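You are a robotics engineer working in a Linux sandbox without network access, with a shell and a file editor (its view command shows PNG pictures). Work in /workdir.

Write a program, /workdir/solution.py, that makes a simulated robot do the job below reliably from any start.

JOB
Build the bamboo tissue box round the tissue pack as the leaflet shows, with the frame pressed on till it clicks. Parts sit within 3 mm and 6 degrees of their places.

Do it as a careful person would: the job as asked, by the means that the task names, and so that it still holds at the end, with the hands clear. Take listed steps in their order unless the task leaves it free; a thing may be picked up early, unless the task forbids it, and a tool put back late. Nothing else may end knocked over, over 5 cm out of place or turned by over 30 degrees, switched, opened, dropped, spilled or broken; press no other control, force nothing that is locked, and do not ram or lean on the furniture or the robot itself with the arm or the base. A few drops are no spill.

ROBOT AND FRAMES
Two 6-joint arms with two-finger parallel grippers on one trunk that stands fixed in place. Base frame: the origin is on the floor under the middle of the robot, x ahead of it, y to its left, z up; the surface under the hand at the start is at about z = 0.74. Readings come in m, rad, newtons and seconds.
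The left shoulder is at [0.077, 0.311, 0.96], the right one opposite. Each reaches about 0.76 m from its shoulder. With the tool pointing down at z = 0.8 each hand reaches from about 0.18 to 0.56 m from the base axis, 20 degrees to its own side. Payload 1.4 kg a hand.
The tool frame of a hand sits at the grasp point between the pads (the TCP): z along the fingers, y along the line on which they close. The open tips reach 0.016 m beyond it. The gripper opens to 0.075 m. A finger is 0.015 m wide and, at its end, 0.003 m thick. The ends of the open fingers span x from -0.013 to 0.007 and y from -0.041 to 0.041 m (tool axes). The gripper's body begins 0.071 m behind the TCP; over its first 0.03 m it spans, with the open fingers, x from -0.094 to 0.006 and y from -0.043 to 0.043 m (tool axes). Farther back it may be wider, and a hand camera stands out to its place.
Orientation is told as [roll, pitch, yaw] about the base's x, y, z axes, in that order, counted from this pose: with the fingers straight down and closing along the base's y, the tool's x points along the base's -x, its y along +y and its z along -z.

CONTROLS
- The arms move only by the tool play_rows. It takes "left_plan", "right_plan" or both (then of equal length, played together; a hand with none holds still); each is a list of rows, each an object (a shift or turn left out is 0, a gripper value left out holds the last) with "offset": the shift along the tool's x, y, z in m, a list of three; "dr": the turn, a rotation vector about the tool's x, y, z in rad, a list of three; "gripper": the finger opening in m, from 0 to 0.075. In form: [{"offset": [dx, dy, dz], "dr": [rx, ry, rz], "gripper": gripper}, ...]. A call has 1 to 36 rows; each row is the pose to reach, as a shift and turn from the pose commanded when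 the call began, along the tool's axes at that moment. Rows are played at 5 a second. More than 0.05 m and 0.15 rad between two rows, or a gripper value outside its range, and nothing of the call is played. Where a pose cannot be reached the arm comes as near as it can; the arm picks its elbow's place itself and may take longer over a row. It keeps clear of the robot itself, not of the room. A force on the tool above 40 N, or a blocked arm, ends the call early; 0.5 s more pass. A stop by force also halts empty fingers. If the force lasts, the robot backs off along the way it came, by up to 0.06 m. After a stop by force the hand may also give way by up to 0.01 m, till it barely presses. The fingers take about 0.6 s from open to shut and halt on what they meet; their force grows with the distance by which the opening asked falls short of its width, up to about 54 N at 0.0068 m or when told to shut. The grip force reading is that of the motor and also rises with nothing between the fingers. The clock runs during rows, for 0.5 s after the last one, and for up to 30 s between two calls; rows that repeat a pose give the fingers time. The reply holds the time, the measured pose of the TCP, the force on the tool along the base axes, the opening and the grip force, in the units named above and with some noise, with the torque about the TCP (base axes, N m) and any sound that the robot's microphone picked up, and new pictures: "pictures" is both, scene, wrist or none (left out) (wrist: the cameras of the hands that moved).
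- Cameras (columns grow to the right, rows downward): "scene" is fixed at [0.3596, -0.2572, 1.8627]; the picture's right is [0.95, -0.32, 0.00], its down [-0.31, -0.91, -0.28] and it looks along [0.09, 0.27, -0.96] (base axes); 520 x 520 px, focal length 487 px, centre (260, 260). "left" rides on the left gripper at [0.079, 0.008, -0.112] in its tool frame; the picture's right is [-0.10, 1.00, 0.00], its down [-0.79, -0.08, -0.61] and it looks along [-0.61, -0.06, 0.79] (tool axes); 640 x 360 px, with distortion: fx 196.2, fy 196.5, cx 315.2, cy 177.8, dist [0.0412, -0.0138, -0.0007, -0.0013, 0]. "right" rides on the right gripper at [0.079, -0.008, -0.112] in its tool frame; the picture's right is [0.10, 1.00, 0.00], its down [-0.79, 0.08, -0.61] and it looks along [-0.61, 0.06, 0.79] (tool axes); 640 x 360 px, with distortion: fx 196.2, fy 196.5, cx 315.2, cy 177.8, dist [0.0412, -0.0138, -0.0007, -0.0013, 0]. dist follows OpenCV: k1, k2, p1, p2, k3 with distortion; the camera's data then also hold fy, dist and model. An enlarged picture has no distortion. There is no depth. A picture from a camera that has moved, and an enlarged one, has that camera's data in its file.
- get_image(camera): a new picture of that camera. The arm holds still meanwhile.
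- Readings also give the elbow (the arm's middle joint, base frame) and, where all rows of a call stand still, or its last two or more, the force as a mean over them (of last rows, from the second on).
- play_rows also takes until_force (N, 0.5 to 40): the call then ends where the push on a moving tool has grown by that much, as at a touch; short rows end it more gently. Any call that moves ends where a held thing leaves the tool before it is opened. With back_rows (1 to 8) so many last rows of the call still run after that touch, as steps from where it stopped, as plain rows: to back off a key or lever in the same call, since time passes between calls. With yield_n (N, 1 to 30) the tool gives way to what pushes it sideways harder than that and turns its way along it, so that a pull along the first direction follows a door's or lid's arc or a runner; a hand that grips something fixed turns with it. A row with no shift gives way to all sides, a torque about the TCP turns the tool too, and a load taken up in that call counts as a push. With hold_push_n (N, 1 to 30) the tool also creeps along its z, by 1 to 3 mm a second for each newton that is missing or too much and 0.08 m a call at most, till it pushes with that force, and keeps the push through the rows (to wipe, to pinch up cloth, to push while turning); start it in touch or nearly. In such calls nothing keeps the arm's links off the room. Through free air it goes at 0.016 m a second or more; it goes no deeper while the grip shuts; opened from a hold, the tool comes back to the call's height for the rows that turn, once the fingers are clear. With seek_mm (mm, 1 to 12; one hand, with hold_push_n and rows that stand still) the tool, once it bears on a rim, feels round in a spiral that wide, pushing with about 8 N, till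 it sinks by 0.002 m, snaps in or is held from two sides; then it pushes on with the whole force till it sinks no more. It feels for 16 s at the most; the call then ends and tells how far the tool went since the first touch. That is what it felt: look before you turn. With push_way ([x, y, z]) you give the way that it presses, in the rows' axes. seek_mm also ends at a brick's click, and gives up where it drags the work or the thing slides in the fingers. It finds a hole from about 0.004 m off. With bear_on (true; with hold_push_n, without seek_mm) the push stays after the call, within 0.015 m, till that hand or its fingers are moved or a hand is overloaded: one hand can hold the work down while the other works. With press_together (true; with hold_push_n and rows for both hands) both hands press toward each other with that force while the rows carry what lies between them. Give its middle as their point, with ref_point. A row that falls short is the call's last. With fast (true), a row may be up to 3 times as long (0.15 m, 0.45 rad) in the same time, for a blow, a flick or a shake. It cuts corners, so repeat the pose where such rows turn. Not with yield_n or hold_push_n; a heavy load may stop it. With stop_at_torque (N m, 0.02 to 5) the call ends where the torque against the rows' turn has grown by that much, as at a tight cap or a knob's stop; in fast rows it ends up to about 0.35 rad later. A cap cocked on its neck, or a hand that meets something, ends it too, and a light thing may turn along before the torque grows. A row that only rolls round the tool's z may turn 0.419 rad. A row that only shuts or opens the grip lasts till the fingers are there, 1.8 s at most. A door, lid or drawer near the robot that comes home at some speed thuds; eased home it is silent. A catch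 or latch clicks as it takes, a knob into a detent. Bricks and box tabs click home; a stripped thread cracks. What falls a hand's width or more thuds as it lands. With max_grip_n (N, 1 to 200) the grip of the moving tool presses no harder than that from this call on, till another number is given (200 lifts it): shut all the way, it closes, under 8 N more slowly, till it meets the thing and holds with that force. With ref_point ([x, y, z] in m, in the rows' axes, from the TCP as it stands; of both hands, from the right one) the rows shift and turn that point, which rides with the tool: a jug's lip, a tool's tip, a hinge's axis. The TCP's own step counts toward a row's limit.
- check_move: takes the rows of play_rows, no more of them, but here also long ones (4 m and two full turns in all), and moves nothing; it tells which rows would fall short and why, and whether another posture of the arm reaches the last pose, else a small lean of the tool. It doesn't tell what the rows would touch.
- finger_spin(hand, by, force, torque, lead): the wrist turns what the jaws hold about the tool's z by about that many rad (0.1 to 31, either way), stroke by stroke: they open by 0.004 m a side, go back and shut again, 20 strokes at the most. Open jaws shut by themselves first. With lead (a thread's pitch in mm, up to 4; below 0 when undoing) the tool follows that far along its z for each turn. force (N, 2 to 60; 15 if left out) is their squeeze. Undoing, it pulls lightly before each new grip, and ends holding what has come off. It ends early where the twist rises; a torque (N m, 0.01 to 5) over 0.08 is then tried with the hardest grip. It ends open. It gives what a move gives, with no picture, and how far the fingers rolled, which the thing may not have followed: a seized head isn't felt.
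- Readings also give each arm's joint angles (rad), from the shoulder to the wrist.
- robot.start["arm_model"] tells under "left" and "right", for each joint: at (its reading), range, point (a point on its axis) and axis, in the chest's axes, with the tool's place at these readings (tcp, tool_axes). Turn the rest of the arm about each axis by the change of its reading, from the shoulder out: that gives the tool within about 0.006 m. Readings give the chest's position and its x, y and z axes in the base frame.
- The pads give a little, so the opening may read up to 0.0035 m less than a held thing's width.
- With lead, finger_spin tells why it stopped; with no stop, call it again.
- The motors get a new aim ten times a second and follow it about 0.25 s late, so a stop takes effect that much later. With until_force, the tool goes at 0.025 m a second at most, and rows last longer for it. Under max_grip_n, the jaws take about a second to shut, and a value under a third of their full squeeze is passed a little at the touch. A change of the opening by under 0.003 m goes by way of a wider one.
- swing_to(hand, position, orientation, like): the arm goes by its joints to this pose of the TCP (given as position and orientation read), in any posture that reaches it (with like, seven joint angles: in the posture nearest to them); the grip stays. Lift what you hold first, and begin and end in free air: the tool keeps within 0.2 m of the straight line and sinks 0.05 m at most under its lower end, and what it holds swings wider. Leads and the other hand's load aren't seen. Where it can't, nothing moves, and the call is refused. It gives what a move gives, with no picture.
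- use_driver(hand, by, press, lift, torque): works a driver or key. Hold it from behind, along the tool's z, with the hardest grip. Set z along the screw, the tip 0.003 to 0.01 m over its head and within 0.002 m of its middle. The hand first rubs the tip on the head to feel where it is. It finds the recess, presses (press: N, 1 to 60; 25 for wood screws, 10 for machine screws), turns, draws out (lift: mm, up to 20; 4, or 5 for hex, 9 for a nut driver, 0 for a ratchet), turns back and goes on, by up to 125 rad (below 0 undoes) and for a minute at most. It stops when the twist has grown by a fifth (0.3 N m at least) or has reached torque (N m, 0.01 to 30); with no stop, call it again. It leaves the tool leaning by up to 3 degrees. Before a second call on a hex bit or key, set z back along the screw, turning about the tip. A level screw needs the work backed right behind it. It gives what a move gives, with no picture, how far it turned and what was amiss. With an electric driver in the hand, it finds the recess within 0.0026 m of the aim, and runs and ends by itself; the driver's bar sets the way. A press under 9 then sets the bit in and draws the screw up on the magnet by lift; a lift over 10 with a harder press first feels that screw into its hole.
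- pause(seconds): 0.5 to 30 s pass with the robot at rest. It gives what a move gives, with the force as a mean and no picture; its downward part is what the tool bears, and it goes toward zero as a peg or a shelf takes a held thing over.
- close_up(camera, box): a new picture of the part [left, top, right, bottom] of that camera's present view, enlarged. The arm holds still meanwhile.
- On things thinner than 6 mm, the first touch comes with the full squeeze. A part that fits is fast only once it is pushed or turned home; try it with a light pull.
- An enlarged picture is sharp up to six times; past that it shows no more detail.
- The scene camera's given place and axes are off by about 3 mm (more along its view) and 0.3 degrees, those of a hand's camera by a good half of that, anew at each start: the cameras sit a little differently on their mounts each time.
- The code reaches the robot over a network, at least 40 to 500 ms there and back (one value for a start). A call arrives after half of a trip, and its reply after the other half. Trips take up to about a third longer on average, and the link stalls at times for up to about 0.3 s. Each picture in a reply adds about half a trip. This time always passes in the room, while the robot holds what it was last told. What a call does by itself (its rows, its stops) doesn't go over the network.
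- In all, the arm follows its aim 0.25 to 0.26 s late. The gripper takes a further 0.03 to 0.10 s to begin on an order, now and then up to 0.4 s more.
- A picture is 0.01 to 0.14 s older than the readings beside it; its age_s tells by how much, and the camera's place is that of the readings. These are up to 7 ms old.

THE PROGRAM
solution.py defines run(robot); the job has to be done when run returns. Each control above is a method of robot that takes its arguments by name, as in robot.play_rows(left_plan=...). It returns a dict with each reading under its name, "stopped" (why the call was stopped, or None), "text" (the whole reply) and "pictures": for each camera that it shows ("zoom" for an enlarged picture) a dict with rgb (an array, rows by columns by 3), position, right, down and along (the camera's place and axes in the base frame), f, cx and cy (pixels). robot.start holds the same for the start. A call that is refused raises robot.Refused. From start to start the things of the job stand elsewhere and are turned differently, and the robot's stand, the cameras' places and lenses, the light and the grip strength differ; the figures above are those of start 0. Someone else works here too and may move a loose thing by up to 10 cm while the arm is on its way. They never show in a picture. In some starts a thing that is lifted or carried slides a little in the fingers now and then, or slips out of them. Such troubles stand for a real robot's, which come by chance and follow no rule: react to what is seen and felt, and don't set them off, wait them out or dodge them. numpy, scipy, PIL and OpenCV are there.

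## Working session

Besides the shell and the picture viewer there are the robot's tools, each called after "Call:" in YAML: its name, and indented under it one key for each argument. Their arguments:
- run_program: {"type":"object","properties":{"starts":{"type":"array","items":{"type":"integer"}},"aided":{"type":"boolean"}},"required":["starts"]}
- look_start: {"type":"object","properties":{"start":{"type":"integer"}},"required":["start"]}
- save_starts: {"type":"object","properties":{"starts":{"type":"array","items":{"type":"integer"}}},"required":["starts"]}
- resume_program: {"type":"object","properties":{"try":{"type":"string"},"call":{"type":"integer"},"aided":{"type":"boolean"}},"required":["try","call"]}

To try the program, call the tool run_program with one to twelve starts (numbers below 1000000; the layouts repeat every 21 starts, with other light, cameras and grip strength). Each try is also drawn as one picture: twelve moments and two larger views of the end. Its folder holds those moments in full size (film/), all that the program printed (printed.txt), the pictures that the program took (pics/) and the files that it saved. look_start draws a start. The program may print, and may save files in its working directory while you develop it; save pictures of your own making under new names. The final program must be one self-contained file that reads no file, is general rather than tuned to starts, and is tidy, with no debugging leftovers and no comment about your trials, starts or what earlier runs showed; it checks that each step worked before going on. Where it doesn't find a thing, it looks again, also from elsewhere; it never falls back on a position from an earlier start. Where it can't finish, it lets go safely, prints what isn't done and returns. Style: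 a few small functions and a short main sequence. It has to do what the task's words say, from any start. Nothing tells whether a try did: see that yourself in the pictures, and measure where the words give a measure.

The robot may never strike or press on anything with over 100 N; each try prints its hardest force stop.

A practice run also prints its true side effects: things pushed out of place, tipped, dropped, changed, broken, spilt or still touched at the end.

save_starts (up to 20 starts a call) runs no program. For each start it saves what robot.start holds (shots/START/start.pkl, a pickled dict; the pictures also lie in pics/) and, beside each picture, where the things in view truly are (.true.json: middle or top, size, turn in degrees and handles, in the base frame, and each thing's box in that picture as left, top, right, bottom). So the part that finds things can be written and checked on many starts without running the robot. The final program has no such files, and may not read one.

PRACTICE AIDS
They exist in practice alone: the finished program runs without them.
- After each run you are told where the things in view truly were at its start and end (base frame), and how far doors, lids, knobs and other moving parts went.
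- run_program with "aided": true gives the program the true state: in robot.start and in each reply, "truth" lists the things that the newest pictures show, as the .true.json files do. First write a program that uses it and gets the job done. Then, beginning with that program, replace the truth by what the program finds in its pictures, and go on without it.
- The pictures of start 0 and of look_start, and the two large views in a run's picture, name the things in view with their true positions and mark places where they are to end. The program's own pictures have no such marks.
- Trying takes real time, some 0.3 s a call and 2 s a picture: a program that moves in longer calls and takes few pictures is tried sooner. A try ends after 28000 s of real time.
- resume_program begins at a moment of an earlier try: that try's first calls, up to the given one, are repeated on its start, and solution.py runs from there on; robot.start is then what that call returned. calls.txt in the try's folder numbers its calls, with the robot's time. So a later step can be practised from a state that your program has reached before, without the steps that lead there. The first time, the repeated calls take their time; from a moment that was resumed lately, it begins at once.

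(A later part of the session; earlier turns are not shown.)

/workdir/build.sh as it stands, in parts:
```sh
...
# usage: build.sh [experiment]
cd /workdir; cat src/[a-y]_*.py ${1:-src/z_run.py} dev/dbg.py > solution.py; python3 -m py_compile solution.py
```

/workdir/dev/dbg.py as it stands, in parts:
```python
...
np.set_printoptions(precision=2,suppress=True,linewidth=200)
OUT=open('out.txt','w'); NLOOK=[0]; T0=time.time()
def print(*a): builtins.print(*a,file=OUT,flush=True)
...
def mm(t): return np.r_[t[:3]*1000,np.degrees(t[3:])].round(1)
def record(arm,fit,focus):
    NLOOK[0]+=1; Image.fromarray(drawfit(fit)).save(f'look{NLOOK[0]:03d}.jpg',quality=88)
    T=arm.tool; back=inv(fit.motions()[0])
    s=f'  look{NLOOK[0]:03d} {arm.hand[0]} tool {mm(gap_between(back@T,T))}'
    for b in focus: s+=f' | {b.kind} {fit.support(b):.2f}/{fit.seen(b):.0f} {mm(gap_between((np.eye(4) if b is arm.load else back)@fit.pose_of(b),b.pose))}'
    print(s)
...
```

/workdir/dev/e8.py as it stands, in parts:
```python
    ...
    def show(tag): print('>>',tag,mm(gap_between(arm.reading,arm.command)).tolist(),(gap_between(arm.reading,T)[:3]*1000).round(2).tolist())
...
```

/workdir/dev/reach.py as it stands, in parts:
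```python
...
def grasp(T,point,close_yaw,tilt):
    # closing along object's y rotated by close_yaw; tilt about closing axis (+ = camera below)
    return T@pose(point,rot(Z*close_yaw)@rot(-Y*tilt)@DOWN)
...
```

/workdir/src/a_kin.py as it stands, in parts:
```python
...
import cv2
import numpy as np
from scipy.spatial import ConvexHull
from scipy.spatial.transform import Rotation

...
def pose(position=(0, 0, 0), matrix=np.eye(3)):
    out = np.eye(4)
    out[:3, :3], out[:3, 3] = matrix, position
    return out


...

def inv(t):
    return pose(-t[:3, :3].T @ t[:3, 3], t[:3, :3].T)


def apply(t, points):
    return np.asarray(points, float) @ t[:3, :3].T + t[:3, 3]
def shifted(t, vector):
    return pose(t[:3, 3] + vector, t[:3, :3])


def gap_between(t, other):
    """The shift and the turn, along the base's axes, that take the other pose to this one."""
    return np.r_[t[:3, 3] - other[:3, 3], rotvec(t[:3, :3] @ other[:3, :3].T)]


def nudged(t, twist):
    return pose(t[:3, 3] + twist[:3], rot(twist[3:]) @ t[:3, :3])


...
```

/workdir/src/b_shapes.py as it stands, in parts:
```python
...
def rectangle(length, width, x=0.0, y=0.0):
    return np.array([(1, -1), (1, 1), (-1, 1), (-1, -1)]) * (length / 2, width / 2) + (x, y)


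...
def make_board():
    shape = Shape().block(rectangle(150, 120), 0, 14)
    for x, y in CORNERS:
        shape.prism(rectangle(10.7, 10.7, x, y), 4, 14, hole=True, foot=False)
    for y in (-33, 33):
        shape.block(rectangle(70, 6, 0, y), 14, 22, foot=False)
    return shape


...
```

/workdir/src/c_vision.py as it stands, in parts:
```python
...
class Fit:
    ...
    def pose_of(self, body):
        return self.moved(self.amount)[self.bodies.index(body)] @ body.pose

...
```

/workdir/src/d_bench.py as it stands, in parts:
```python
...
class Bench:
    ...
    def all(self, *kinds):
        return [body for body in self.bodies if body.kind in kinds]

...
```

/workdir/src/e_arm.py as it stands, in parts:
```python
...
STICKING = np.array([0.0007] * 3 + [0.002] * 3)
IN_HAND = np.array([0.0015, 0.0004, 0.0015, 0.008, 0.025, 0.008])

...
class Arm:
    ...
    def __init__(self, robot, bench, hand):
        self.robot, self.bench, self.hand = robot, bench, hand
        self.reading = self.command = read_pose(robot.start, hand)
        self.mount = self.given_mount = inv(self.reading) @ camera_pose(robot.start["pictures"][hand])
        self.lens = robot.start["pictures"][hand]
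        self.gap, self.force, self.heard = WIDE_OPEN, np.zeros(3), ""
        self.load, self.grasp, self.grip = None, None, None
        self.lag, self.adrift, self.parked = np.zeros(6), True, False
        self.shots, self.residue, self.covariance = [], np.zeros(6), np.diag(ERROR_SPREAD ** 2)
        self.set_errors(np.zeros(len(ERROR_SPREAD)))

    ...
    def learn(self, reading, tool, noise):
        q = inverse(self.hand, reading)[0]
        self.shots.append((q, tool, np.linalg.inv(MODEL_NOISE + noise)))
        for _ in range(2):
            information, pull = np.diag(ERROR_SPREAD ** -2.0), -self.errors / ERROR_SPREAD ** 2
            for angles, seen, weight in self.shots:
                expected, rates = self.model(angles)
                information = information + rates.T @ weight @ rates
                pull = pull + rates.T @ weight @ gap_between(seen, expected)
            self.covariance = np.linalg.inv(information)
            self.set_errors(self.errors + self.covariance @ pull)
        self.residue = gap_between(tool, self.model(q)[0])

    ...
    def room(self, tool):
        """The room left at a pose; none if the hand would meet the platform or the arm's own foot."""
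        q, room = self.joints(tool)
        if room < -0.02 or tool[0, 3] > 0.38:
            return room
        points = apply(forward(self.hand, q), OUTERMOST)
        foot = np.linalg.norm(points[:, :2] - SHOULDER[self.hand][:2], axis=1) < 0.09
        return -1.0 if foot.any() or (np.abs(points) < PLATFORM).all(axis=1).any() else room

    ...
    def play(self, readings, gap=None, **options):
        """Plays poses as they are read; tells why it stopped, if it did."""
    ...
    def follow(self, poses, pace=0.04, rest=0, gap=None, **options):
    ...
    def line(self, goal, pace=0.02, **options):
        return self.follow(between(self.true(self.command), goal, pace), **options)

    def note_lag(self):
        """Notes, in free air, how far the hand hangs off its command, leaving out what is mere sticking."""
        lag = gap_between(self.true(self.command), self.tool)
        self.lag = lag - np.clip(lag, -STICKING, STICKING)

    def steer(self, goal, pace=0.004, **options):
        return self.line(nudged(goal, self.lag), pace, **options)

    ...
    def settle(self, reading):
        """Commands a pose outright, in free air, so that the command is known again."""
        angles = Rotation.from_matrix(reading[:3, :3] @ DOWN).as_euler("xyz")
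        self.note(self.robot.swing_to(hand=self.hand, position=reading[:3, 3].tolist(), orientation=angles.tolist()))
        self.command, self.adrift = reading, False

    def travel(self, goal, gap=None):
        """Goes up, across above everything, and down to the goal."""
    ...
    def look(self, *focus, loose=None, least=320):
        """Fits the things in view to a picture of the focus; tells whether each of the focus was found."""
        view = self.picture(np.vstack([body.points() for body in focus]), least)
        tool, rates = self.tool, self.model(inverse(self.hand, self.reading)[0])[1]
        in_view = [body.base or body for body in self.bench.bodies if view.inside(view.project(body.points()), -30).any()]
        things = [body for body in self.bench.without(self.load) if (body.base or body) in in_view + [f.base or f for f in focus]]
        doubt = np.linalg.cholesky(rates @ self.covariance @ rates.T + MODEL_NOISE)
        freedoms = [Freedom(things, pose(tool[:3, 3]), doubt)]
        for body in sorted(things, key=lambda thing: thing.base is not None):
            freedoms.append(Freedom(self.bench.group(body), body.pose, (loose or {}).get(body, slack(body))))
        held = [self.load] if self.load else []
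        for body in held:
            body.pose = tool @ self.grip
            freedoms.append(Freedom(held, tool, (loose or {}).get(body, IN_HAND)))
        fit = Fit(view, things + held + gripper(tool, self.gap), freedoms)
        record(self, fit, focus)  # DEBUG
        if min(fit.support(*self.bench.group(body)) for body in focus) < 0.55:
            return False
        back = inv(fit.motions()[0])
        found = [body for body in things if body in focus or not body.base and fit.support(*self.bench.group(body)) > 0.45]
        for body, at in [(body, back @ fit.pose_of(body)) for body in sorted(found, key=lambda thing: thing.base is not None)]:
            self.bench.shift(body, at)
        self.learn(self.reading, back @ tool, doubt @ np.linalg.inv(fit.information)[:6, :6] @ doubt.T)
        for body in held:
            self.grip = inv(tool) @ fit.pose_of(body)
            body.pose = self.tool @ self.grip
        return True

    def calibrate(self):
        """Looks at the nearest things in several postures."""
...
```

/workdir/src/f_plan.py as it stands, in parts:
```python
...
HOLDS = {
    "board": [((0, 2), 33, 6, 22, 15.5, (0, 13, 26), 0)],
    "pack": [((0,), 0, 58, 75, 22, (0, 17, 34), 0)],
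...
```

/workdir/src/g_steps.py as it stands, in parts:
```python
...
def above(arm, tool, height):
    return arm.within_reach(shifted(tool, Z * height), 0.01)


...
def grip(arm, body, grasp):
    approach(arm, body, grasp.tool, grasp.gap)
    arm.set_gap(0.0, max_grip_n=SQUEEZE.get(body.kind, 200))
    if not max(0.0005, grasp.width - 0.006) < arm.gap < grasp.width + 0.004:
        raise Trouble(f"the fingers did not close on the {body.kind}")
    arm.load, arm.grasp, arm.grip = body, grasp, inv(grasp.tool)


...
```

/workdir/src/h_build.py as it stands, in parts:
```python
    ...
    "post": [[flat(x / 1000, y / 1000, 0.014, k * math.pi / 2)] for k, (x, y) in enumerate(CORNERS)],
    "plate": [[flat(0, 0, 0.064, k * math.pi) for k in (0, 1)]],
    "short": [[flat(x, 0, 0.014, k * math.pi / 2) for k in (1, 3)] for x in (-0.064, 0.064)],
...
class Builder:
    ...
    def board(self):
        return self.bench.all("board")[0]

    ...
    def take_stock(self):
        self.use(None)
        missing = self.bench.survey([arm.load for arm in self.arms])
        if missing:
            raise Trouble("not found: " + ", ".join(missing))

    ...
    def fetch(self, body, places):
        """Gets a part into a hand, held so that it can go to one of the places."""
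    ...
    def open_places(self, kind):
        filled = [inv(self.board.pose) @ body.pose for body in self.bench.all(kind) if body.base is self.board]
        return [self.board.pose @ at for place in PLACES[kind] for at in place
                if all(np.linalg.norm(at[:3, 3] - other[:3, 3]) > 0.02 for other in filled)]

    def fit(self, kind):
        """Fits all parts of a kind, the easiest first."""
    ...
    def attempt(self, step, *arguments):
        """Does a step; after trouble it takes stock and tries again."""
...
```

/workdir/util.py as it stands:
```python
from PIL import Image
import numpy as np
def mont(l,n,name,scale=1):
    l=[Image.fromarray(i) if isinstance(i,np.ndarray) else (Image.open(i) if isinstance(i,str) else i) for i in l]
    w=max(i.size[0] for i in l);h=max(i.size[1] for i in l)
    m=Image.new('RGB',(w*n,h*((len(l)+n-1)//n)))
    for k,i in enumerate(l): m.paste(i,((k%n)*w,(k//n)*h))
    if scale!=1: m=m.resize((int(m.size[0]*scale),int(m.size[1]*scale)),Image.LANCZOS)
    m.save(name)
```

```bash
cd /workdir && cat > dev/show.sh <<'EOF'
#!/bin/bash
# usage: show.sh dir [from-pattern]
sed -n "/${2:-^PLAN}/,\$p" $1/out.txt | sed -e 's/"stopped in row \([0-9]*\) ([a-z ]*): the force on the tool changed[^"]*"/STOP\1/' -e 's/  */ /g' | cut -c1-${3:-260}
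EOF
chmod +x dev/show.sh; dev/show.sh runs/012_start14 '^=====' 330 | head -190
```

```text
===== pack
PLAN pack ('left', 0.0, array([ 0. , 0. , 37.6]), 0.0) None
 #76 t203.5 play_ l n14 [0.4224, 0.1621, 0.9026] F [-2.1, 0.9, -0.2] gap 0.0751 0.1 
 #77 t204.3 swing l n0 [0.4216, 0.1632, 0.9009] F [0.9, -0.6, 0.6] gap 0.0751 0.0 
 look021 l tool [-0.4 -0.8 2.7 0. 0.1 -0.1] | pack 0.98/93 [-0.7 0.1 0. -0. 0. -0.1]
 #79 t208.0 play_ l n8 [0.4211, 0.1642, 0.8087] F [-1.3, 1.0, 0.2] gap 0.0751 0.2 
 look022 l tool [ 0.2 1. 0.8 0. 0.3 -0.1] | pack 0.98/123 [-0.3 0.2 0. -0. 0. -0.1]
 #81 t209.8 play_ l n2 [0.4216, 0.1617, 0.8028] F [-0.1, 0.1, 0.6] gap 0.0751 0.1 
 #82 t211.8 play_ l n7 {'until_force': 12} [0.4219, 0.1607, 0.778] F [0.7, 0.8, 0.9] gap 0.0751 0.0 
 at [ 0.5 -0.7 0.6 0. 0.3 -0.1]
 #83 t213.9 play_ l n1 {'max_grip_n': 20} [0.4209, 0.1609, 0.7769] F [-2.5, 1.7, -0.3] gap 0.0576 16.9 
 #84 t214.9 play_ l n2 [0.4216, 0.1604, 0.7835] F [2.4, 0.2, -0.8] gap 0.0576 16.7 
 look023 l tool [ 0.3 1. -0.7 -0. 0.2 0.1] | pack 0.96/82 [-0.2 0.2 0.4 0.2 -0. 0.2]
 #86 t219.7 play_ l n17 [0.2966, 0.0007, 0.816] F [-0.1, 0.6, 0.1] gap 0.0576 16.9 
 look024 l tool [ 0.2 -2.1 -1.7 -0.2 -0.6 0.3] | board 0.98/109 [ 0.6 1.8 0. 0. 0. -0.2] | pack 0.95/73 [ 0.1 0.1 -0.1 -0.1 0. 0.2]
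 hover [-1.4 4.1 -7.6 0.7 0.6 -0.8] lag [-0.2 0.2 0.9 0.2 0. 0. ] grip [ 0.3 0.2 -0.3 -0.1 0. -0.5]
 #88 t221.8 play_ l n3 [0.296, 0.0047, 0.8093] F [-2.8, 3.4, -0.2] gap 0.0576 16.7 
 look025 l tool [-0.4 -0.9 0.1 0.4 0. -0.2] | board 0.99/138 [ 0.9 0.2 0. -0. -0. 0. ] | pack 0.97/73 [-0. -0. 0. -0. 0. 0.1]
 hover [ 0.5 1.1 -0.4 -0.3 0. 0.1] lag [0. 0.1 0. 0.1 0. 0. ] grip [ 0.3 0.1 -0.3 -0. 0. -0.5]
 #90 t223.7 play_ l n3 {'until_force': 7} [0.2965, 0.0062, 0.7989] F [-1.2, 0.8, 0.2] gap 0.0576 17.1 
 down False [-0.7 0.2 2.4 0.4 0.2 0. ] [-1.2 0.8 0.2]
 #91 t225.0 play_ l n2 {'until_force': 7} [0.2977, 0.0051, 0.7954] F [1.6, -2.3, 2.7] gap 0.0576 17.2 
 down False [ 0.6 -0.8 -1. 0.1 0. -0. ] [ 1.6 -2.3 2.7]
 look026 l tool [ 0.1 -0.3 -0.5 0.2 0.3 -0. ] | board 0.98/138 [-0.1 0.2 0. -0. -0. 0.1] | pack 0.95/72 [ 0.1 0. 0. -0.1 -0.1 0.1]
 held at [ 1.1 -0.3 -1.6 0.1 0.2 -0. ]
 #93 t226.5 play_ l n1 [0.2976, 0.0051, 0.795] F [0.3, -1.1, 0.9] gap 0.0746 0.0 
 #94 t228.0 play_ l n4 [0.2973, 0.0059, 0.8247] F [1.7, -2.0, -2.3] gap 0.0746 0.0 
 look027 l tool [ 0.2 0.4 0.1 -0.4 -0.1 0. ] | board 0.99/172 [-0.1 -0.3 0. -0. 0. -0.1] | pack 0.97/115 [ 1.1 -0.5 -1.2 -0.2 -0.3 -0.5]
SEATED pack True [-1. -0.7 -1.2 -0.1 0.4 -0.4]
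===== post
PLAN post ('left', 0.0, array([ 0. , 0. , 63.6]), 0.0) None
 #96 t235.5 play_ l n22 [0.468, 0.4259, 0.8976] F [-0.8, 0.2, -0.1] gap 0.0358 0.0 
 look028 l tool [ 0.7 1.5 -0.1 -0. 0.2 0.1] | stand 0.97/63 [ 0. -0.4 -0. 0. -0. 0.4]
 #98 t238.7 play_ l n5 [0.468, 0.425, 0.8535] F [0.1, -0.1, 0.1] gap 0.0384 0.1 
 look029 l tool [-0.6 -0.1 0.9 -0.2 -0.2 -0.1] | post 0.89/49 [-0.2 0.3 0. 0. 0.1 0.3]
 #100 t240.5 play_ l n2 [0.468, 0.4251, 0.8475] F [0.9, -0.1, 1.0] gap 0.0339 0.1 
 #101 t242.3 play_ l n6 {'until_force': 12} [0.4678, 0.4251, 0.8234] F [1.5, 1.4, 0.3] gap 0.0339 0.0 
 at [-0.7 -0. 0.8 -0.3 -0.1 -0.1]
 #102 t243.4 play_ l n1 {'max_grip_n': 200} [0.4676, 0.4253, 0.8231] F [0.1, 0.0, 0.8] gap 0.0192 57.9 
 #103 t244.8 play_ l n4 [0.4682, 0.4245, 0.8397] F [1.8, -0.1, -1.4] gap 0.0192 58.1 
 look030 l tool [ 0.1 0.4 -1. 0. -0. 0. ] | post 0.92/34 [ 0.4 2.4 -2. -0.4 -0.3 0. ]
 #105 t253.4 play_ l n36 [0.3163, 0.1212, 0.9554] F [1.9, -2.6, 0.2] gap 0.0192 57.7 
 #106 t255.8 play_ l n9 [0.2904, 0.0892, 0.8463] F [0.1, 0.4, -0.8] gap 0.0192 58.0 
 look031 l tool [ 0.1 -0.4 0.3 0.1 0.2 -0. ] | board 0.84/140 [-0. 0.3 0. 0. 0. 0. ] | post 0.77/39 [-0.1 -0.4 -0.3 -0.4 0.3 -0.1]
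 hover [ -2.8 1.5 -11.6 0.4 -0.7 0. ] lag [ 0. 0. 0. 0. 0. -0.] grip [-2.8 -0.1 2.3 0.2 -0. 0.1]
 #108 t257.7 play_ l n3 [0.2892, 0.0886, 0.8354] F [0.3, 0.6, 0.4] gap 0.0192 58.2 
 look032 l tool [0.5 0.3 0.1 0. 0. 0.1] | board 0.85/144 [-0.3 -0.2 -0. 0. 0. -0.1] | post 0.81/38 [-0.1 -0. 0.1 -0.1 0.1 -0.1]
 hover [-2.6 1.1 -0.9 0.1 -0.7 0.1] lag [ 0. 0. 0. 0. -0.3 0. ] grip [-2.8 -0.2 2.2 0.3 -0.2 0.1]
 #110 t259.2 play_ l n1 [0.2886, 0.0886, 0.8342] F [1.0, -1.9, -1.2] gap 0.0192 57.9 
 look033 l tool [-0.2 -0.1 -0.4 0.1 0.1 -0. ] | board 0.84/144 [0.2 0.1 0. 0. 0. 0. ] | post 0.79/38 [ 0. 0. 0.1 -0. 0. -0.1]
 hover [-1.8 1.4 0.6 0. -0.4 0.3] lag [ 0. 0. 0. 0. -0.2 0.1] grip [-2.8 -0.1 2.1 0.3 -0.2 0.2]
 #112 t260.8 play_ l n1 [0.2886, 0.0886, 0.8341] F [1.9, -0.8, -1.1] gap 0.0192 58.0 
 #113 t262.2 play_ l n3 {'until_force': 7} [0.2885, 0.0889, 0.8291] F [0.6, -0.3, 1.6] gap 0.0192 58.5 [STOP3]
 down True [-0.4 0.5 8.2 0. -0.5 0.1] [ 0.6 -0.3 1.6]
 #114 t279.4 play_ l n4 {'hold_push_n': 8, 'seek_mm': 3, 'push_way': [0.01599931734207141, 0.02099576878893676, 0.9996515390562599]} [0.2869, 0.0897, 0.8276] F [-0.7, -2.0, 11.1] gap 0.0192 58.2 ['the left tool went since the first touch: [-0.0011, 0.0002, 0.0]']
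 sought [-2.1 1.3 7. 0.1 -2.2 -0.6] [-0.96 -0.35 9.21]
 #115 t280.6 play_ l n3 {'until_force': 7} [0.2885, 0.0892, 0.8285] F [0.0, -1.9, 4.5] gap 0.0192 58.0 [STOP3]
 down True [-0.4 0.8 7.8 0.1 -1.6 0. ] [ 0. -1.9 4.5]
 #116 t297.7 play_ l n4 {'hold_push_n': 8, 'seek_mm': 3, 'push_way': [0.001999998666666934, 0.008999860500741074, 0.9999575003550403]} [0.2893, 0.0906, 0.8277] F [-2.5, -3.4, 12.9] gap 0.0191 58.2 ['the left tool went since the first touch: [0.0005, 0.0008, -0.0001]']
 sought [ 0.4 2.3 7.1 -0.5 -1.9 0.1] [-1.39 -0.64 9.32]
 look034 l tool [-0.7 -1.2 0.8 -0.2 -0. -0.1] | board 0.84/145 [ 0.5 0.9 0. 0. 0. -0.1] | post 0.82/37 [ 0.1 0. 0.2 -0. -0. -0.1]
 held at [ 2.9 -1.8 8.7 -0.7 -1.7 -0. ]
 #118 t299.3 play_ l n1 [0.2897, 0.0926, 0.8259] F [0.3, 0.0, 2.1] gap 0.0341 0.1 
 #119 t300.6 play_ l n3 [0.2904, 0.0957, 0.852] F [1.1, -0.6, -1.6] gap 0.0341 0.1 
 look035 l tool [ 0.1 0.4 -0.8 0.2 0.1 0. ] | board 0.84/143 [-0.1 -0.3 -0. 0. 0. -0. ] | post 0.84/47 [-0.4 -1. -2.1 0.5 -0.2 -0.2]
SEATED post True [-0.3 0.8 -2.1 -0.5 -0.2 -0.2]
===== post
PLAN post ('left', 0.0, array([ 0. , 0. , 63.6]), 0.0) None
 #121 t308.4 play_ l n28 [0.4668, 0.3731, 0.8971] F [-1.2, -0.1, -0.8] gap 0.0341 0.1 
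 #122 t309.2 swing l n0 [0.4654, 0.3723, 0.8972] F [-0.2, 0.6, -0.6] gap 0.0341 0.1 
 look036 l tool [ 1.3 -0.5 0.9 -0.1 -0. -0.2] | stand 0.98/129 [-0.3 0. 0. -0. -0. -0.1]
 #124 t311.6 play_ l n5 [0.4635, 0.372, 0.8541] F [1.3, 1.0, 0.2] gap 0.0341 0.1 
 look037 l tool [-0.3 0.3 0.1 -0.2 0.1 0. ] | post 0.85/64 [ 0.3 -0.2 0. -0.1 0. 0.1]
 #126 t313.6 play_ l n2 [0.465, 0.3716, 0.8467] F [-1.4, -0.5, 0.3] gap 0.0341 0.0 
 #127 t315.6 play_ l n7 {'until_force': 12} [0.4659, 0.372, 0.8233] F [0.4, -0.2, 0.1] gap 0.0341 0.0 
 at [ 0.7 -0.1 0.8 -0. 0.1 -0.1]
 #128 t316.6 play_ l n1 {'max_grip_n': 200} [0.4658, 0.372, 0.8232] F [-0.7, 0.5, 1.6] gap 0.0189 58.4 
 #129 t318.1 play_ l n4 [0.466, 0.3724, 0.8391] F [-3.3, -1.5, -1.1] gap 0.0189 58.0 
 look038 l tool [ 0.3 0.1 -0.4 0. -0.1 -0. ] | post 0.93/58 [-0. -0.3 -1.2 -0.3 0. 0.1]
 #131 t325.1 play_ l n27 [0.3758, -0.0041, 0.8482] F [3.2, -3.0, 0.1] gap 0.0189 57.5 
 look039 l tool [-0.5 -0. -0.5 0.3 -0.3 0.2] | board 0.83/112 [ 0.1 0.5 0. -0. -0. -0.2] | post 0.94/56 [ 0.1 -0.1 -0.1 -0.1 -0.2 0. ]
 hover [ 0.3 -0.6 -10.1 0.1 0.4 -0.3] lag [0. 0. 0. 0.1 0. 0.1] grip [-0.1 -0.3 1.3 0.3 -0.2 -0.1]
 #133 t327.0 play_ l n3 [0.377, -0.0039, 0.8382] F [0.0, 0.1, -0.1] gap 0.0189 58.3 
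 look040 l tool [-0.3 -0.1 0.6 0. -0.3 0.1] | board 0.83/106 [ 0.2 0.2 0. 0. 0. -0. ] | post 0.93/56 [-0.4 0.6 -0. 0.4 0.3 0. ]
 hover [-0.7 -0.9 -1.5 -0.6 0.1 -0.2] lag [ 0. 0. 0. -0. 0.1 0. ] grip [ 0.5 -0.2 1.3 0.1 0.3 -0.2]
 #135 t328.6 play_ l n1 [0.3768, -0.0034, 0.8367] F [5.2, -4.0, -1.0] gap 0.0189 58.2 
 look041 l tool [-0.5 0.3 0.1 0.2 -0.2 0. ] | board 0.78/90 [ 0.3 -0.1 0. 0. -0. 0.1] | post 0.93/56 [ 0.3 -0.3 -0. -0.2 -0.2 0.1]
 hover [ 0.5 -1.7 0.4 0.1 0.4 0.1] lag [ 0. -0.1 0. 0. 0. 0. ] grip [ 0.1 -0.1 1.3 0.1 -0. -0.2]
 #137 t330.0 play_ l n1 [0.3776, -0.0049, 0.8372] F [-4.4, 4.0, -0.2] gap 0.0189 57.8 
 #138 t331.2 play_ l n3 {'until_force': 7} [0.3779, -0.0048, 0.8281] F [-0.4, -0.2, 0.6] gap 0.0189 57.9 
 down False [ 0. -0.2 5.1 -0.1 -0. 0. ] [-0.4 -0.2 0.6]
 #139 t332.2 play_ l n2 {'until_force': 7} [0.3778, -0.0049, 0.823] F [-4.1, 1.7, 1.1] gap 0.0189 57.6 
 down False [-0. -0.2 -0. -0.1 0. 0. ] [-4.1 1.7 1.1]
 look042 l tool [ 0.4 -0.1 -0.1 -0.2 0.4 -0. ] | board 0.69/59 [-0.3 0. -0. 0. -0. 0.1] | post 0.90/56 [-0.2 0.4 0.4 0.2 -0. 0. ]
 held at [ 0.6 0. 0.5 -0.1 0.4 -0. ]
 #141 t333.8 play_ l n1 [0.3774, -0.0048, 0.8225] F [0.3, 0.6, 0.3] gap 0.0342 0.0 
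 #142 t335.2 play_ l n4 [0.3775, -0.0044, 0.852] F [-1.5, 0.2, -0.8] gap 0.0342 0.0 
 look043 l tool [ 0.1 -0. -0.8 -0.1 0. -0. ] | board 0.82/107 [-0.1 0. -0. -0. 0. -0. ] | post 0.92/70 [ 0.8 0.1 0.1 0.3 -0.7 -0. ]
SEATED post True [-0.6 -0.7 0.1 -0.7 0.3 -0. ]
===== post
PLAN post ('left', 0.0, array([ 0. , 0. , 63.6]), 0.0) None
 #144 t340.4 play_ l n15 [0.4662, 0.3178, 0.8981] F [3.3, 0.6, -0.2] gap 0.0342 0.1 
 look044 l tool [ 0.8 0.6 0.7 -0.3 0.2 0.2] | stand 0.98/146 [ 0. -0.5 -0. -0. 0. 0.3]
 #146 t342.7 play_ l n5 [0.4651, 0.3166, 0.8538] F [-2.0, 1.2, 0.5] gap 0.0342 0.0 
 look045 l tool [ 0.1 0.3 0.6 -0.1 0. -0. ] | post 0.84/62 [ 0.3 -0.1 0. -0.2 0.1 0.5]
 #148 t344.6 play_ l n2 [0.4652, 0.317, 0.8474] F [-0.4, -0.1, 0.4] gap 0.0342 0.1 
 #149 t346.4 play_ l n6 {'until_force': 12} [0.4644, 0.3166, 0.8232] F [0.1, -0.4, 0.1] gap 0.0342 0.0 
 at [-0.4 0.3 1. 0.1 -0.1 -0.2]
 #150 t347.5 play_ l n1 {'max_grip_n': 200} [0.4642, 0.3168, 0.8231] F [-0.4, -0.1, 0.9] gap 0.0191 58.4 
 #151 t348.9 play_ l n4 [0.4644, 0.3176, 0.8392] F [-0.3, -0.2, -1.2] gap 0.0191 58.0 
 look046 l tool [-0. -0.6 -0.6 -0.1 0. -0.2] | post 0.94/55 [ 1.2 -0.5 -1.1 -0.5 -0.1 0.1]
 #153 t357.7 play_ l n36 [0.3053, -0.0584, 0.9531] F [2.0, -2.1, 0.3] gap 0.0191 58.0 
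 #154 t359.3 play_ l n5 [0.3105, -0.0702, 0.8485] F [0.3, -0.9, 0.5] gap 0.0191 57.8 
 look047 l tool [-0.1 0.3 -0.1 0.1 -0.1 0. ] | board 0.93/102 [ 0. -0.2 -0. -0. 0. -0.1] | post 0.95/55 [-0.3 -0.4 -1.6 0.6 -0.8 0.2]
 hover [ -0.6 2.5 -10.4 -0.4 0.6 -0.4] lag [ 0. 0. -0.1 0.2 0. -0. ] grip [-1.7 -0.5 2.8 0.3 0.8 -0.3]
 #156 t361.4 play_ l n3 [0.312, -0.07, 0.8401] F [0.5, -0.2, 1.0] gap 0.0191 58.7 
 look048 l tool [ 0. -0. 0.8 -0.1 -0.1 0. ] | board 0.88/101 [-0. 0. 0. -0. 0. -0.] | post 0.93/54 [-0.4 -0.3 -0.8 0.1 -0.1 0.1]
 hover [-1.8 2.1 -1.9 -0.4 0.2 -0.2] lag [ 0. 0. -1.1 -0. 0.2 0. ] grip [-2.1 -0.6 3.6 0.3 1. -0.5]
 #158 t363.1 play_ l n1 [0.3117, -0.0692, 0.8375] F [0.7, -1.0, -0.1] gap 0.0191 58.2 
 look049 l tool [ 0.5 -0.3 0.3 0.2 -0. 0. ] | board 0.81/31 [-0.4 0.2 0. -0. 0. -0.2] | post 0.94/54 [ 0.2 0.1 -0.5 0.3 -0.4 0.1]
 hover [-2.5 0.5 0.9 -0.7 0.3 -0.6] lag [ 0. 0. 0. -0.1 0.2 -0.2] grip [-1.9 -0.4 4. 0.3 1.4 -0.5]
 #160 t364.4 play_ l n1 [0.3113, -0.0693, 0.8378] F [1.4, -2.7, 0.2] gap 0.0191 58.3 
 #161 t366.0 play_ l n3 {'until_force': 7} [0.3117, -0.0697, 0.8326] F [-1.5, 1.7, 0.6] gap 0.0191 58.0 [STOP3]
 down True [ 0.4 0.5 8.2 -0.1 0. 0. ] [-1.5 1.7 0.6]
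 #162 t383.2 play_ l n4 {'hold_push_n': 8, 'seek_mm': 3, 'push_way': [0.050977894375032376, 0.03494735625997205, 0.9980881406847428]} [0.3125, -0.0687, 0.8304] F [-2.3, 3.1, 9.8] gap 0.0191 57.9 ['the left tool went since the first touch: [0.0007, 0.0007, 0.0]']
 sought [ 1.1 1.5 6.2 -0.4 -0.9 -0.9] [-0.54 -0.43 9.01]
 #163 t384.6 play_ l n3 {'until_force': 7} [0.3136, -0.0692, 0.8319] F [0.0, -3.3, 4.0] gap 0.0191 58.1 [STOP3]
 down True [ 2.3 1. 7.5 -0.1 -0.4 0.2] [ 0. -3.3 4. ]
 #164 t402.0 play_ l n4 {'hold_push_n': 8, 'seek_mm': 3, 'push_way': [0.04598377904960499, 0.029963770558867245, 0.9984926962768494]} [0.3123, -0.0674, 0.8304] F [-2.9, 2.0, 8.1] gap 0.0191 58.0 ['the left tool went since the first touch: [-0.0012, 0.0007, -0.0001]']
 sought [ 1. 2.9 6.3 -0.9 -0.8 -0.6] [-0.78 -0.84 9.06]
 look050 l tool [ 0.8 0.7 1. 0.3 -0.4 0.1] | board 0.83/35 [-0.7 -0.5 -0. -0. 0. -0.5] | post 0.92/54 [ 0.1 -0.2 -0.2 -0.1 -0.2 0.1]
 held at [ 7. 9.9 7.4 -0.7 -1.2 0.1]
 #166 t403.3 play_ l n1 [0.3095, -0.0634, 0.8249] F [-2.0, 2.1, -0.1] gap 0.0345 0.1 
 #167 t404.5 play_ l n3 [0.3071, -0.0595, 0.8496] F [-1.7, 1.3, 0.9] gap 0.0345 0.2 
 look051 l tool [-0. 0.8 -0.1 0. 0. 0. ] | board 0.00/4 [-0. -0.8 -0. -0. 0. -0.1] | post 0.02/3 [ -3.2 -23.9 -0.3 -0.1 -0.1 0. ]
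SEATED post False [-13.9 15.5 -0.2 0. -0. 0. ]
===== post
PLAN post ('left', 0.0, array([ 0. , 0. , 63.6]), 0.0) None
 #169 t408.8 play_ l n14 [0.4577, 0.2715, 0.8901] F [2.3, 0.2, 0.1] gap 0.0345 0.0 
 #170 t409.6 swing l n0 [0.4628, 0.2658, 0.8931] F [-0.1, -0.3, -0.2] gap 0.0345 0.0 
 look052 l tool [-1. -0. -2. -0.2 0.4 0.2] | stand 0.85/70 [-0.1 -0.2 -0. -0. 0. 0.1]
 #172 t412.3 play_ l n5 [0.4656, 0.2648, 0.8519] F [0.3, -0.9, 1.0] gap 0.0345 0.0 
 look053 l tool [ 0.1 -0.4 0.7 -0.1 0. -0. ] | post 0.85/48 [ 0. 0. -0. -0.1 0.1 0.4]
 #174 t414.2 play_ l n2 [0.4656, 0.265, 0.8455] F [0.2, 0.1, 1.2] gap 0.0345 0.0 
 #175 t416.3 play_ l n7 {'until_force': 12} [0.4651, 0.265, 0.8203] F [0.6, -0.1, -0.6] gap 0.0345 0.0 
 at [-0. -0. -0. -0. 0.1 -0.3]
 #176 t417.5 play_ l n1 {'max_grip_n': 200} [0.4649, 0.2647, 0.8203] F [-0.2, -0.6, 0.3] gap 0.0192 58.1 
 #177 t418.9 play_ l n4 [0.4645, 0.2655, 0.8362] F [1.3, 0.2, -1.2] gap 0.0192 58.2 
 look054 l tool [-0.2 -0.2 -0.5 -0.1 -0.1 -0. ] | post 0.91/36 [-0.9 -0.1 -0.4 0. 0.8 0.1]
 #179 t424.1 play_ l n19 [0.2732, 0.1067, 0.9264] F [0.6, -0.4, 1.0] gap 0.0192 58.3 
 look055 l tool [-0. -1.6 2. -0.4 -0.1 0.2] | board 0.22/17 [ 0.2 1.5 0. -0. 0. -0.9] | post 0.74/44 [-0.2 -0. -0.4 0.4 -0.4 0.1]
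TROUBLE the board is not where it was
 #181 t431.2 play_ l n30 [0.1653, 0.5715, 0.9554] F [-1.7, -1.5, 0.0] gap 0.0192 57.9 
still frame 0.97 [ 1.3 -0.5 0. -0. -0. -0.1]
still lid 0.94 [-0.2 0.4 0. -0. -0. -0.2]
still stand 0.95 [-0.9 0.1 0. 0. 0. -0.4]
still rack 0.78 [3.2 2.4 0. 0. 0. 1.5]
still board 0.39 [ 3.7 4.3 0. -0. -0. -0. ]
still plate 0.95 [-1.2 -0.5 0. -0. 0. 0.2]
search board 0.23 0.41
search board 0.17 0.07
Traceback (most recent call last):
 File "solution.py", line 1409, in attempt
 return step(*arguments)
 File "solution.py", line 1403, in fit
 seat(self.planner, self.use(move.arm), move.place, self.board)
 ~~~~^^^^^^^^^^^^^^^^^^^^^^^^^^^^^^^^^^^^^^^^^^^^^^^^^^^^^^^^^^
 File "solution.py", line 1280, in seat
 must_see(arm, base, body)
 ~~~~~~~~^^^^^^^^^^^^^^^^^
 File "solution.py", line 1221, in must_see
 raise Trouble(f"the {bodies[0].kind} is not where it was")
<run_path>.Trouble: the board is not where it was

During handling of the above exception, another exception occurred:

Traceback (most recent call last):
 File "solution.py", line 1468, in run
 try: _run(Rec(robot))
 ~~~~^^^^^^^^^^^^
 File "solution.py", line 1422, in run
 B.attempt(B.fit,kind)
 ~~~~~~~~~^^^^^^^^^^^^
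 File "solution.py", line 1417, in attempt
 self.take_stock()
 ~~~~~~~~~~~~~~~^^
 File "solution.py", line 1349, in take_stock
 raise Trouble("not found: " + ", ".join(missing))
<run_path>.Trouble: not found: board
```

```bash
cd /workdir && python3 -c "
from util import *
d='runs/012_start14/'
mont([d+f'look{i:03d}.jpg' for i in (29,30,32,34,35,40)],2,'pics/m1.png',1)
"
```

```text
(no output)
```

View /workdir/pics/m1.png

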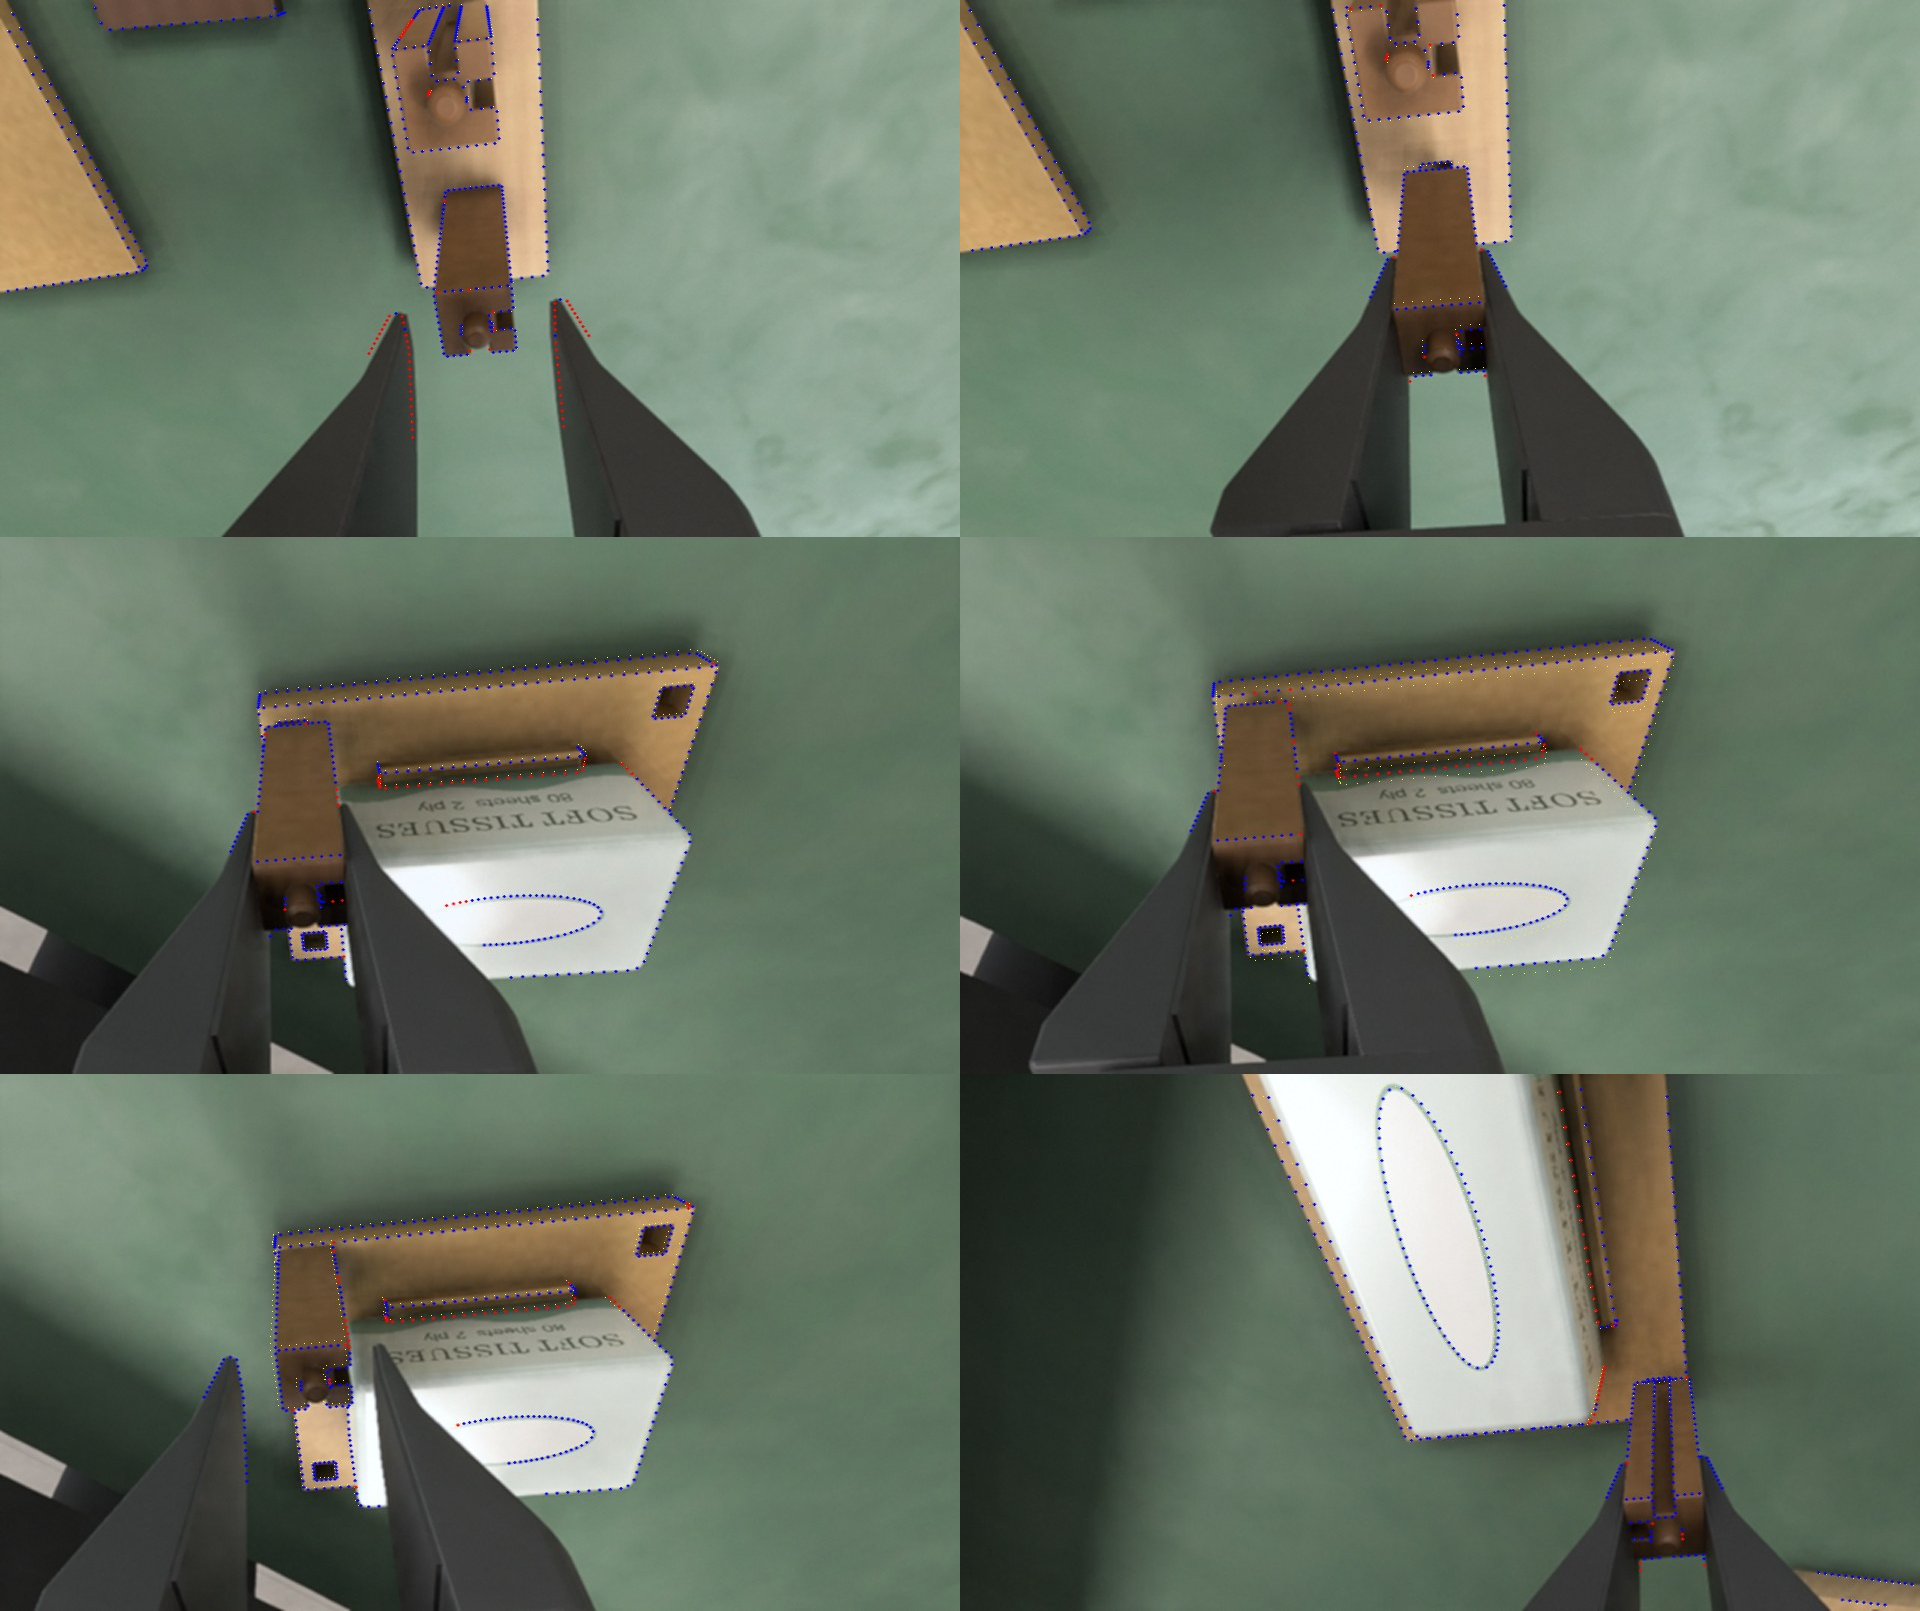

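```bash
cd /workdir && python3 - <<'EOF'
p='src/a_kin.py'; s=open(p).read()
s=s.replace('''def inv(t):
    return pose(-t[:3, :3].T @ t[:3, 3], t[:3, :3].T)


''','')
s=s.replace("import numpy as np\n","import numpy as np\nfrom numpy.linalg import inv, norm\n")
open(p,'w').write(s)
import glob
for p in glob.glob('src/*.py'):
    s=open(p).read(); s=s.replace('np.linalg.norm(','norm(').replace('np.linalg.inv(','inv('); open(p,'w').write(s)
p='src/b_shapes.py'; s=open(p).read()
s=s.replace("rectangle(150, 120), 0, 14)","rectangle(150, 120), 0, 16)").replace("x, y), 4, 14, hole","x, y), 6, 16, hole").replace("0, y), 14, 22","0, y), 16, 22")
open(p,'w').write(s)
p='src/f_plan.py'; s=open(p).read()
s=s.replace("33, 6, 22, 15.5,","33, 6, 22, 16.8,")
open(p,'w').write(s)
p='src/h_build.py'; s=open(p).read()
s=s.replace("0.014","0.016").replace("0.064, k * math.pi)","0.066, k * math.pi)").replace("0.089","0.091").replace("0.093","0.095")
open(p,'w').write(s)
p='src/e_arm.py'; s=open(p).read()
s=s.replace("IN_HAND = np.array([0.0015, 0.0004, 0.0015, 0.008, 0.025, 0.008])","IN_HAND = np.array([0.0006, 0.0003, 0.0004, 0.006, 0.012, 0.006])")
s=s.replace("self.load, self.grasp, self.grip = None, None, None","self.load, self.grasp, self.grip, self.first_grip = None, None, None, None")
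s=s.replace('''            body.pose = tool @ self.grip
            freedoms''','''            body.pose = tool @ self.first_grip
            freedoms''')
open(p,'w').write(s)
p='src/g_steps.py'; s=open(p).read()
s=s.replace('''    arm.load, arm.grasp, arm.grip = body, grasp, inv(grasp.tool)
''','''    slip = gap_between(inv(arm.tool) @ body.pose @ grasp.tool, np.eye(4)) * (1, 0, 1, 0, 1, 0)
    arm.load, arm.grasp = body, grasp
    arm.grip = arm.first_grip = nudged(np.eye(4), slip) @ inv(grasp.tool)
''')
open(p,'w').write(s)
p='dev/dbg.py'; s=open(p).read()
s=s.replace("    T=arm.tool; back","""    if DUMP: pickle.dump(dict(rgb=fit.view.rgb,f=fit.view.f,centre=fit.view.centre,camera=fit.view.camera,bodies=[(b.kind,fit.pose_of(b),b is arm.load,b.base.kind if b.base else None) for b in fit.bodies],gap=arm.gap,tool=arm.tool,hand=arm.hand),open(f'look{NLOOK[0]:03d}.pkl','wb'))
    T=arm.tool; back""").replace("NLOOK=[0];","NLOOK=[0]; DUMP=True;")
open(p,'w').write(s)
EOF
cat > dev/e9.py <<'EOF'

def run(robot):
    B=Builder(robot); B.take_stock(); B.calibrate(); B.attempt(B.lay_board); board=B.board
    B.attempt(B.fit,'pack')
    body=B.bench.all('post')[1]
    def f():
        return B.fetch(body,lambda:B.open_places('post'))
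    move=B.attempt(f); arm=move.arm; place=inv(board.pose)@move.place
    def goal(h=0.,o=np.zeros(3)): return shifted(board.pose@place,Z*h+o)@inv(arm.grip)
    arm.travel(above(arm,goal(.01),.015)); rng=np.random.default_rng(1)
    for k in range(18):
        r=(0,.0008,.0014,.002,.0014,.002)[k%6]; a=rng.uniform(0,6.28); o=r*np.array([math.cos(a),math.sin(a),0])
        arm.steer(goal(.014)); arm.look(board,body); arm.steer(goal(.014,o)); arm.note_lag()
        st=arm.steer(goal(.004,o),until_force=5); e=gap_between(arm.tool,goal())
        print('TRIAL',k,'off',(o*1000).round(1),'stopped',bool(st),mm(e),arm.force,'grip',mm(gap_between(arm.grip, inv(arm.grasp.tool))))
        if e[2]>.0075:
            if k%3==0:
                arm.play([arm.command]*2,hold_push_n=5,seek_mm=7); print('RESULT seek7',mm(gap_between(arm.tool,goal())),arm.force)
            elif k%3==1:
                z=e[2]-.002
                ps=[goal(z,o+(.0005+.003*j/35)*np.array([math.cos(j*.75),math.sin(j*.75),0])) for j in range(35)]
                arm.follow([nudged(p,arm.lag) for p in ps]); print('RESULT spiral',mm(gap_between(arm.tool,goal())),arm.force)
                arm.steer(goal(.004),until_force=5); print('RESULT spiral2',mm(gap_between(arm.tool,goal())),arm.force)
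            else:
                arm.play([arm.command]*2,hold_push_n=3,seek_mm=5); print('RESULT seek5',mm(gap_between(arm.tool,goal())),arm.force)
        arm.line(shifted(arm.tool,Z*.012)); arm.settle(arm.command); arm.note_lag()
EOF
./build.sh dev/e9.py
```

```text
(no output)
```

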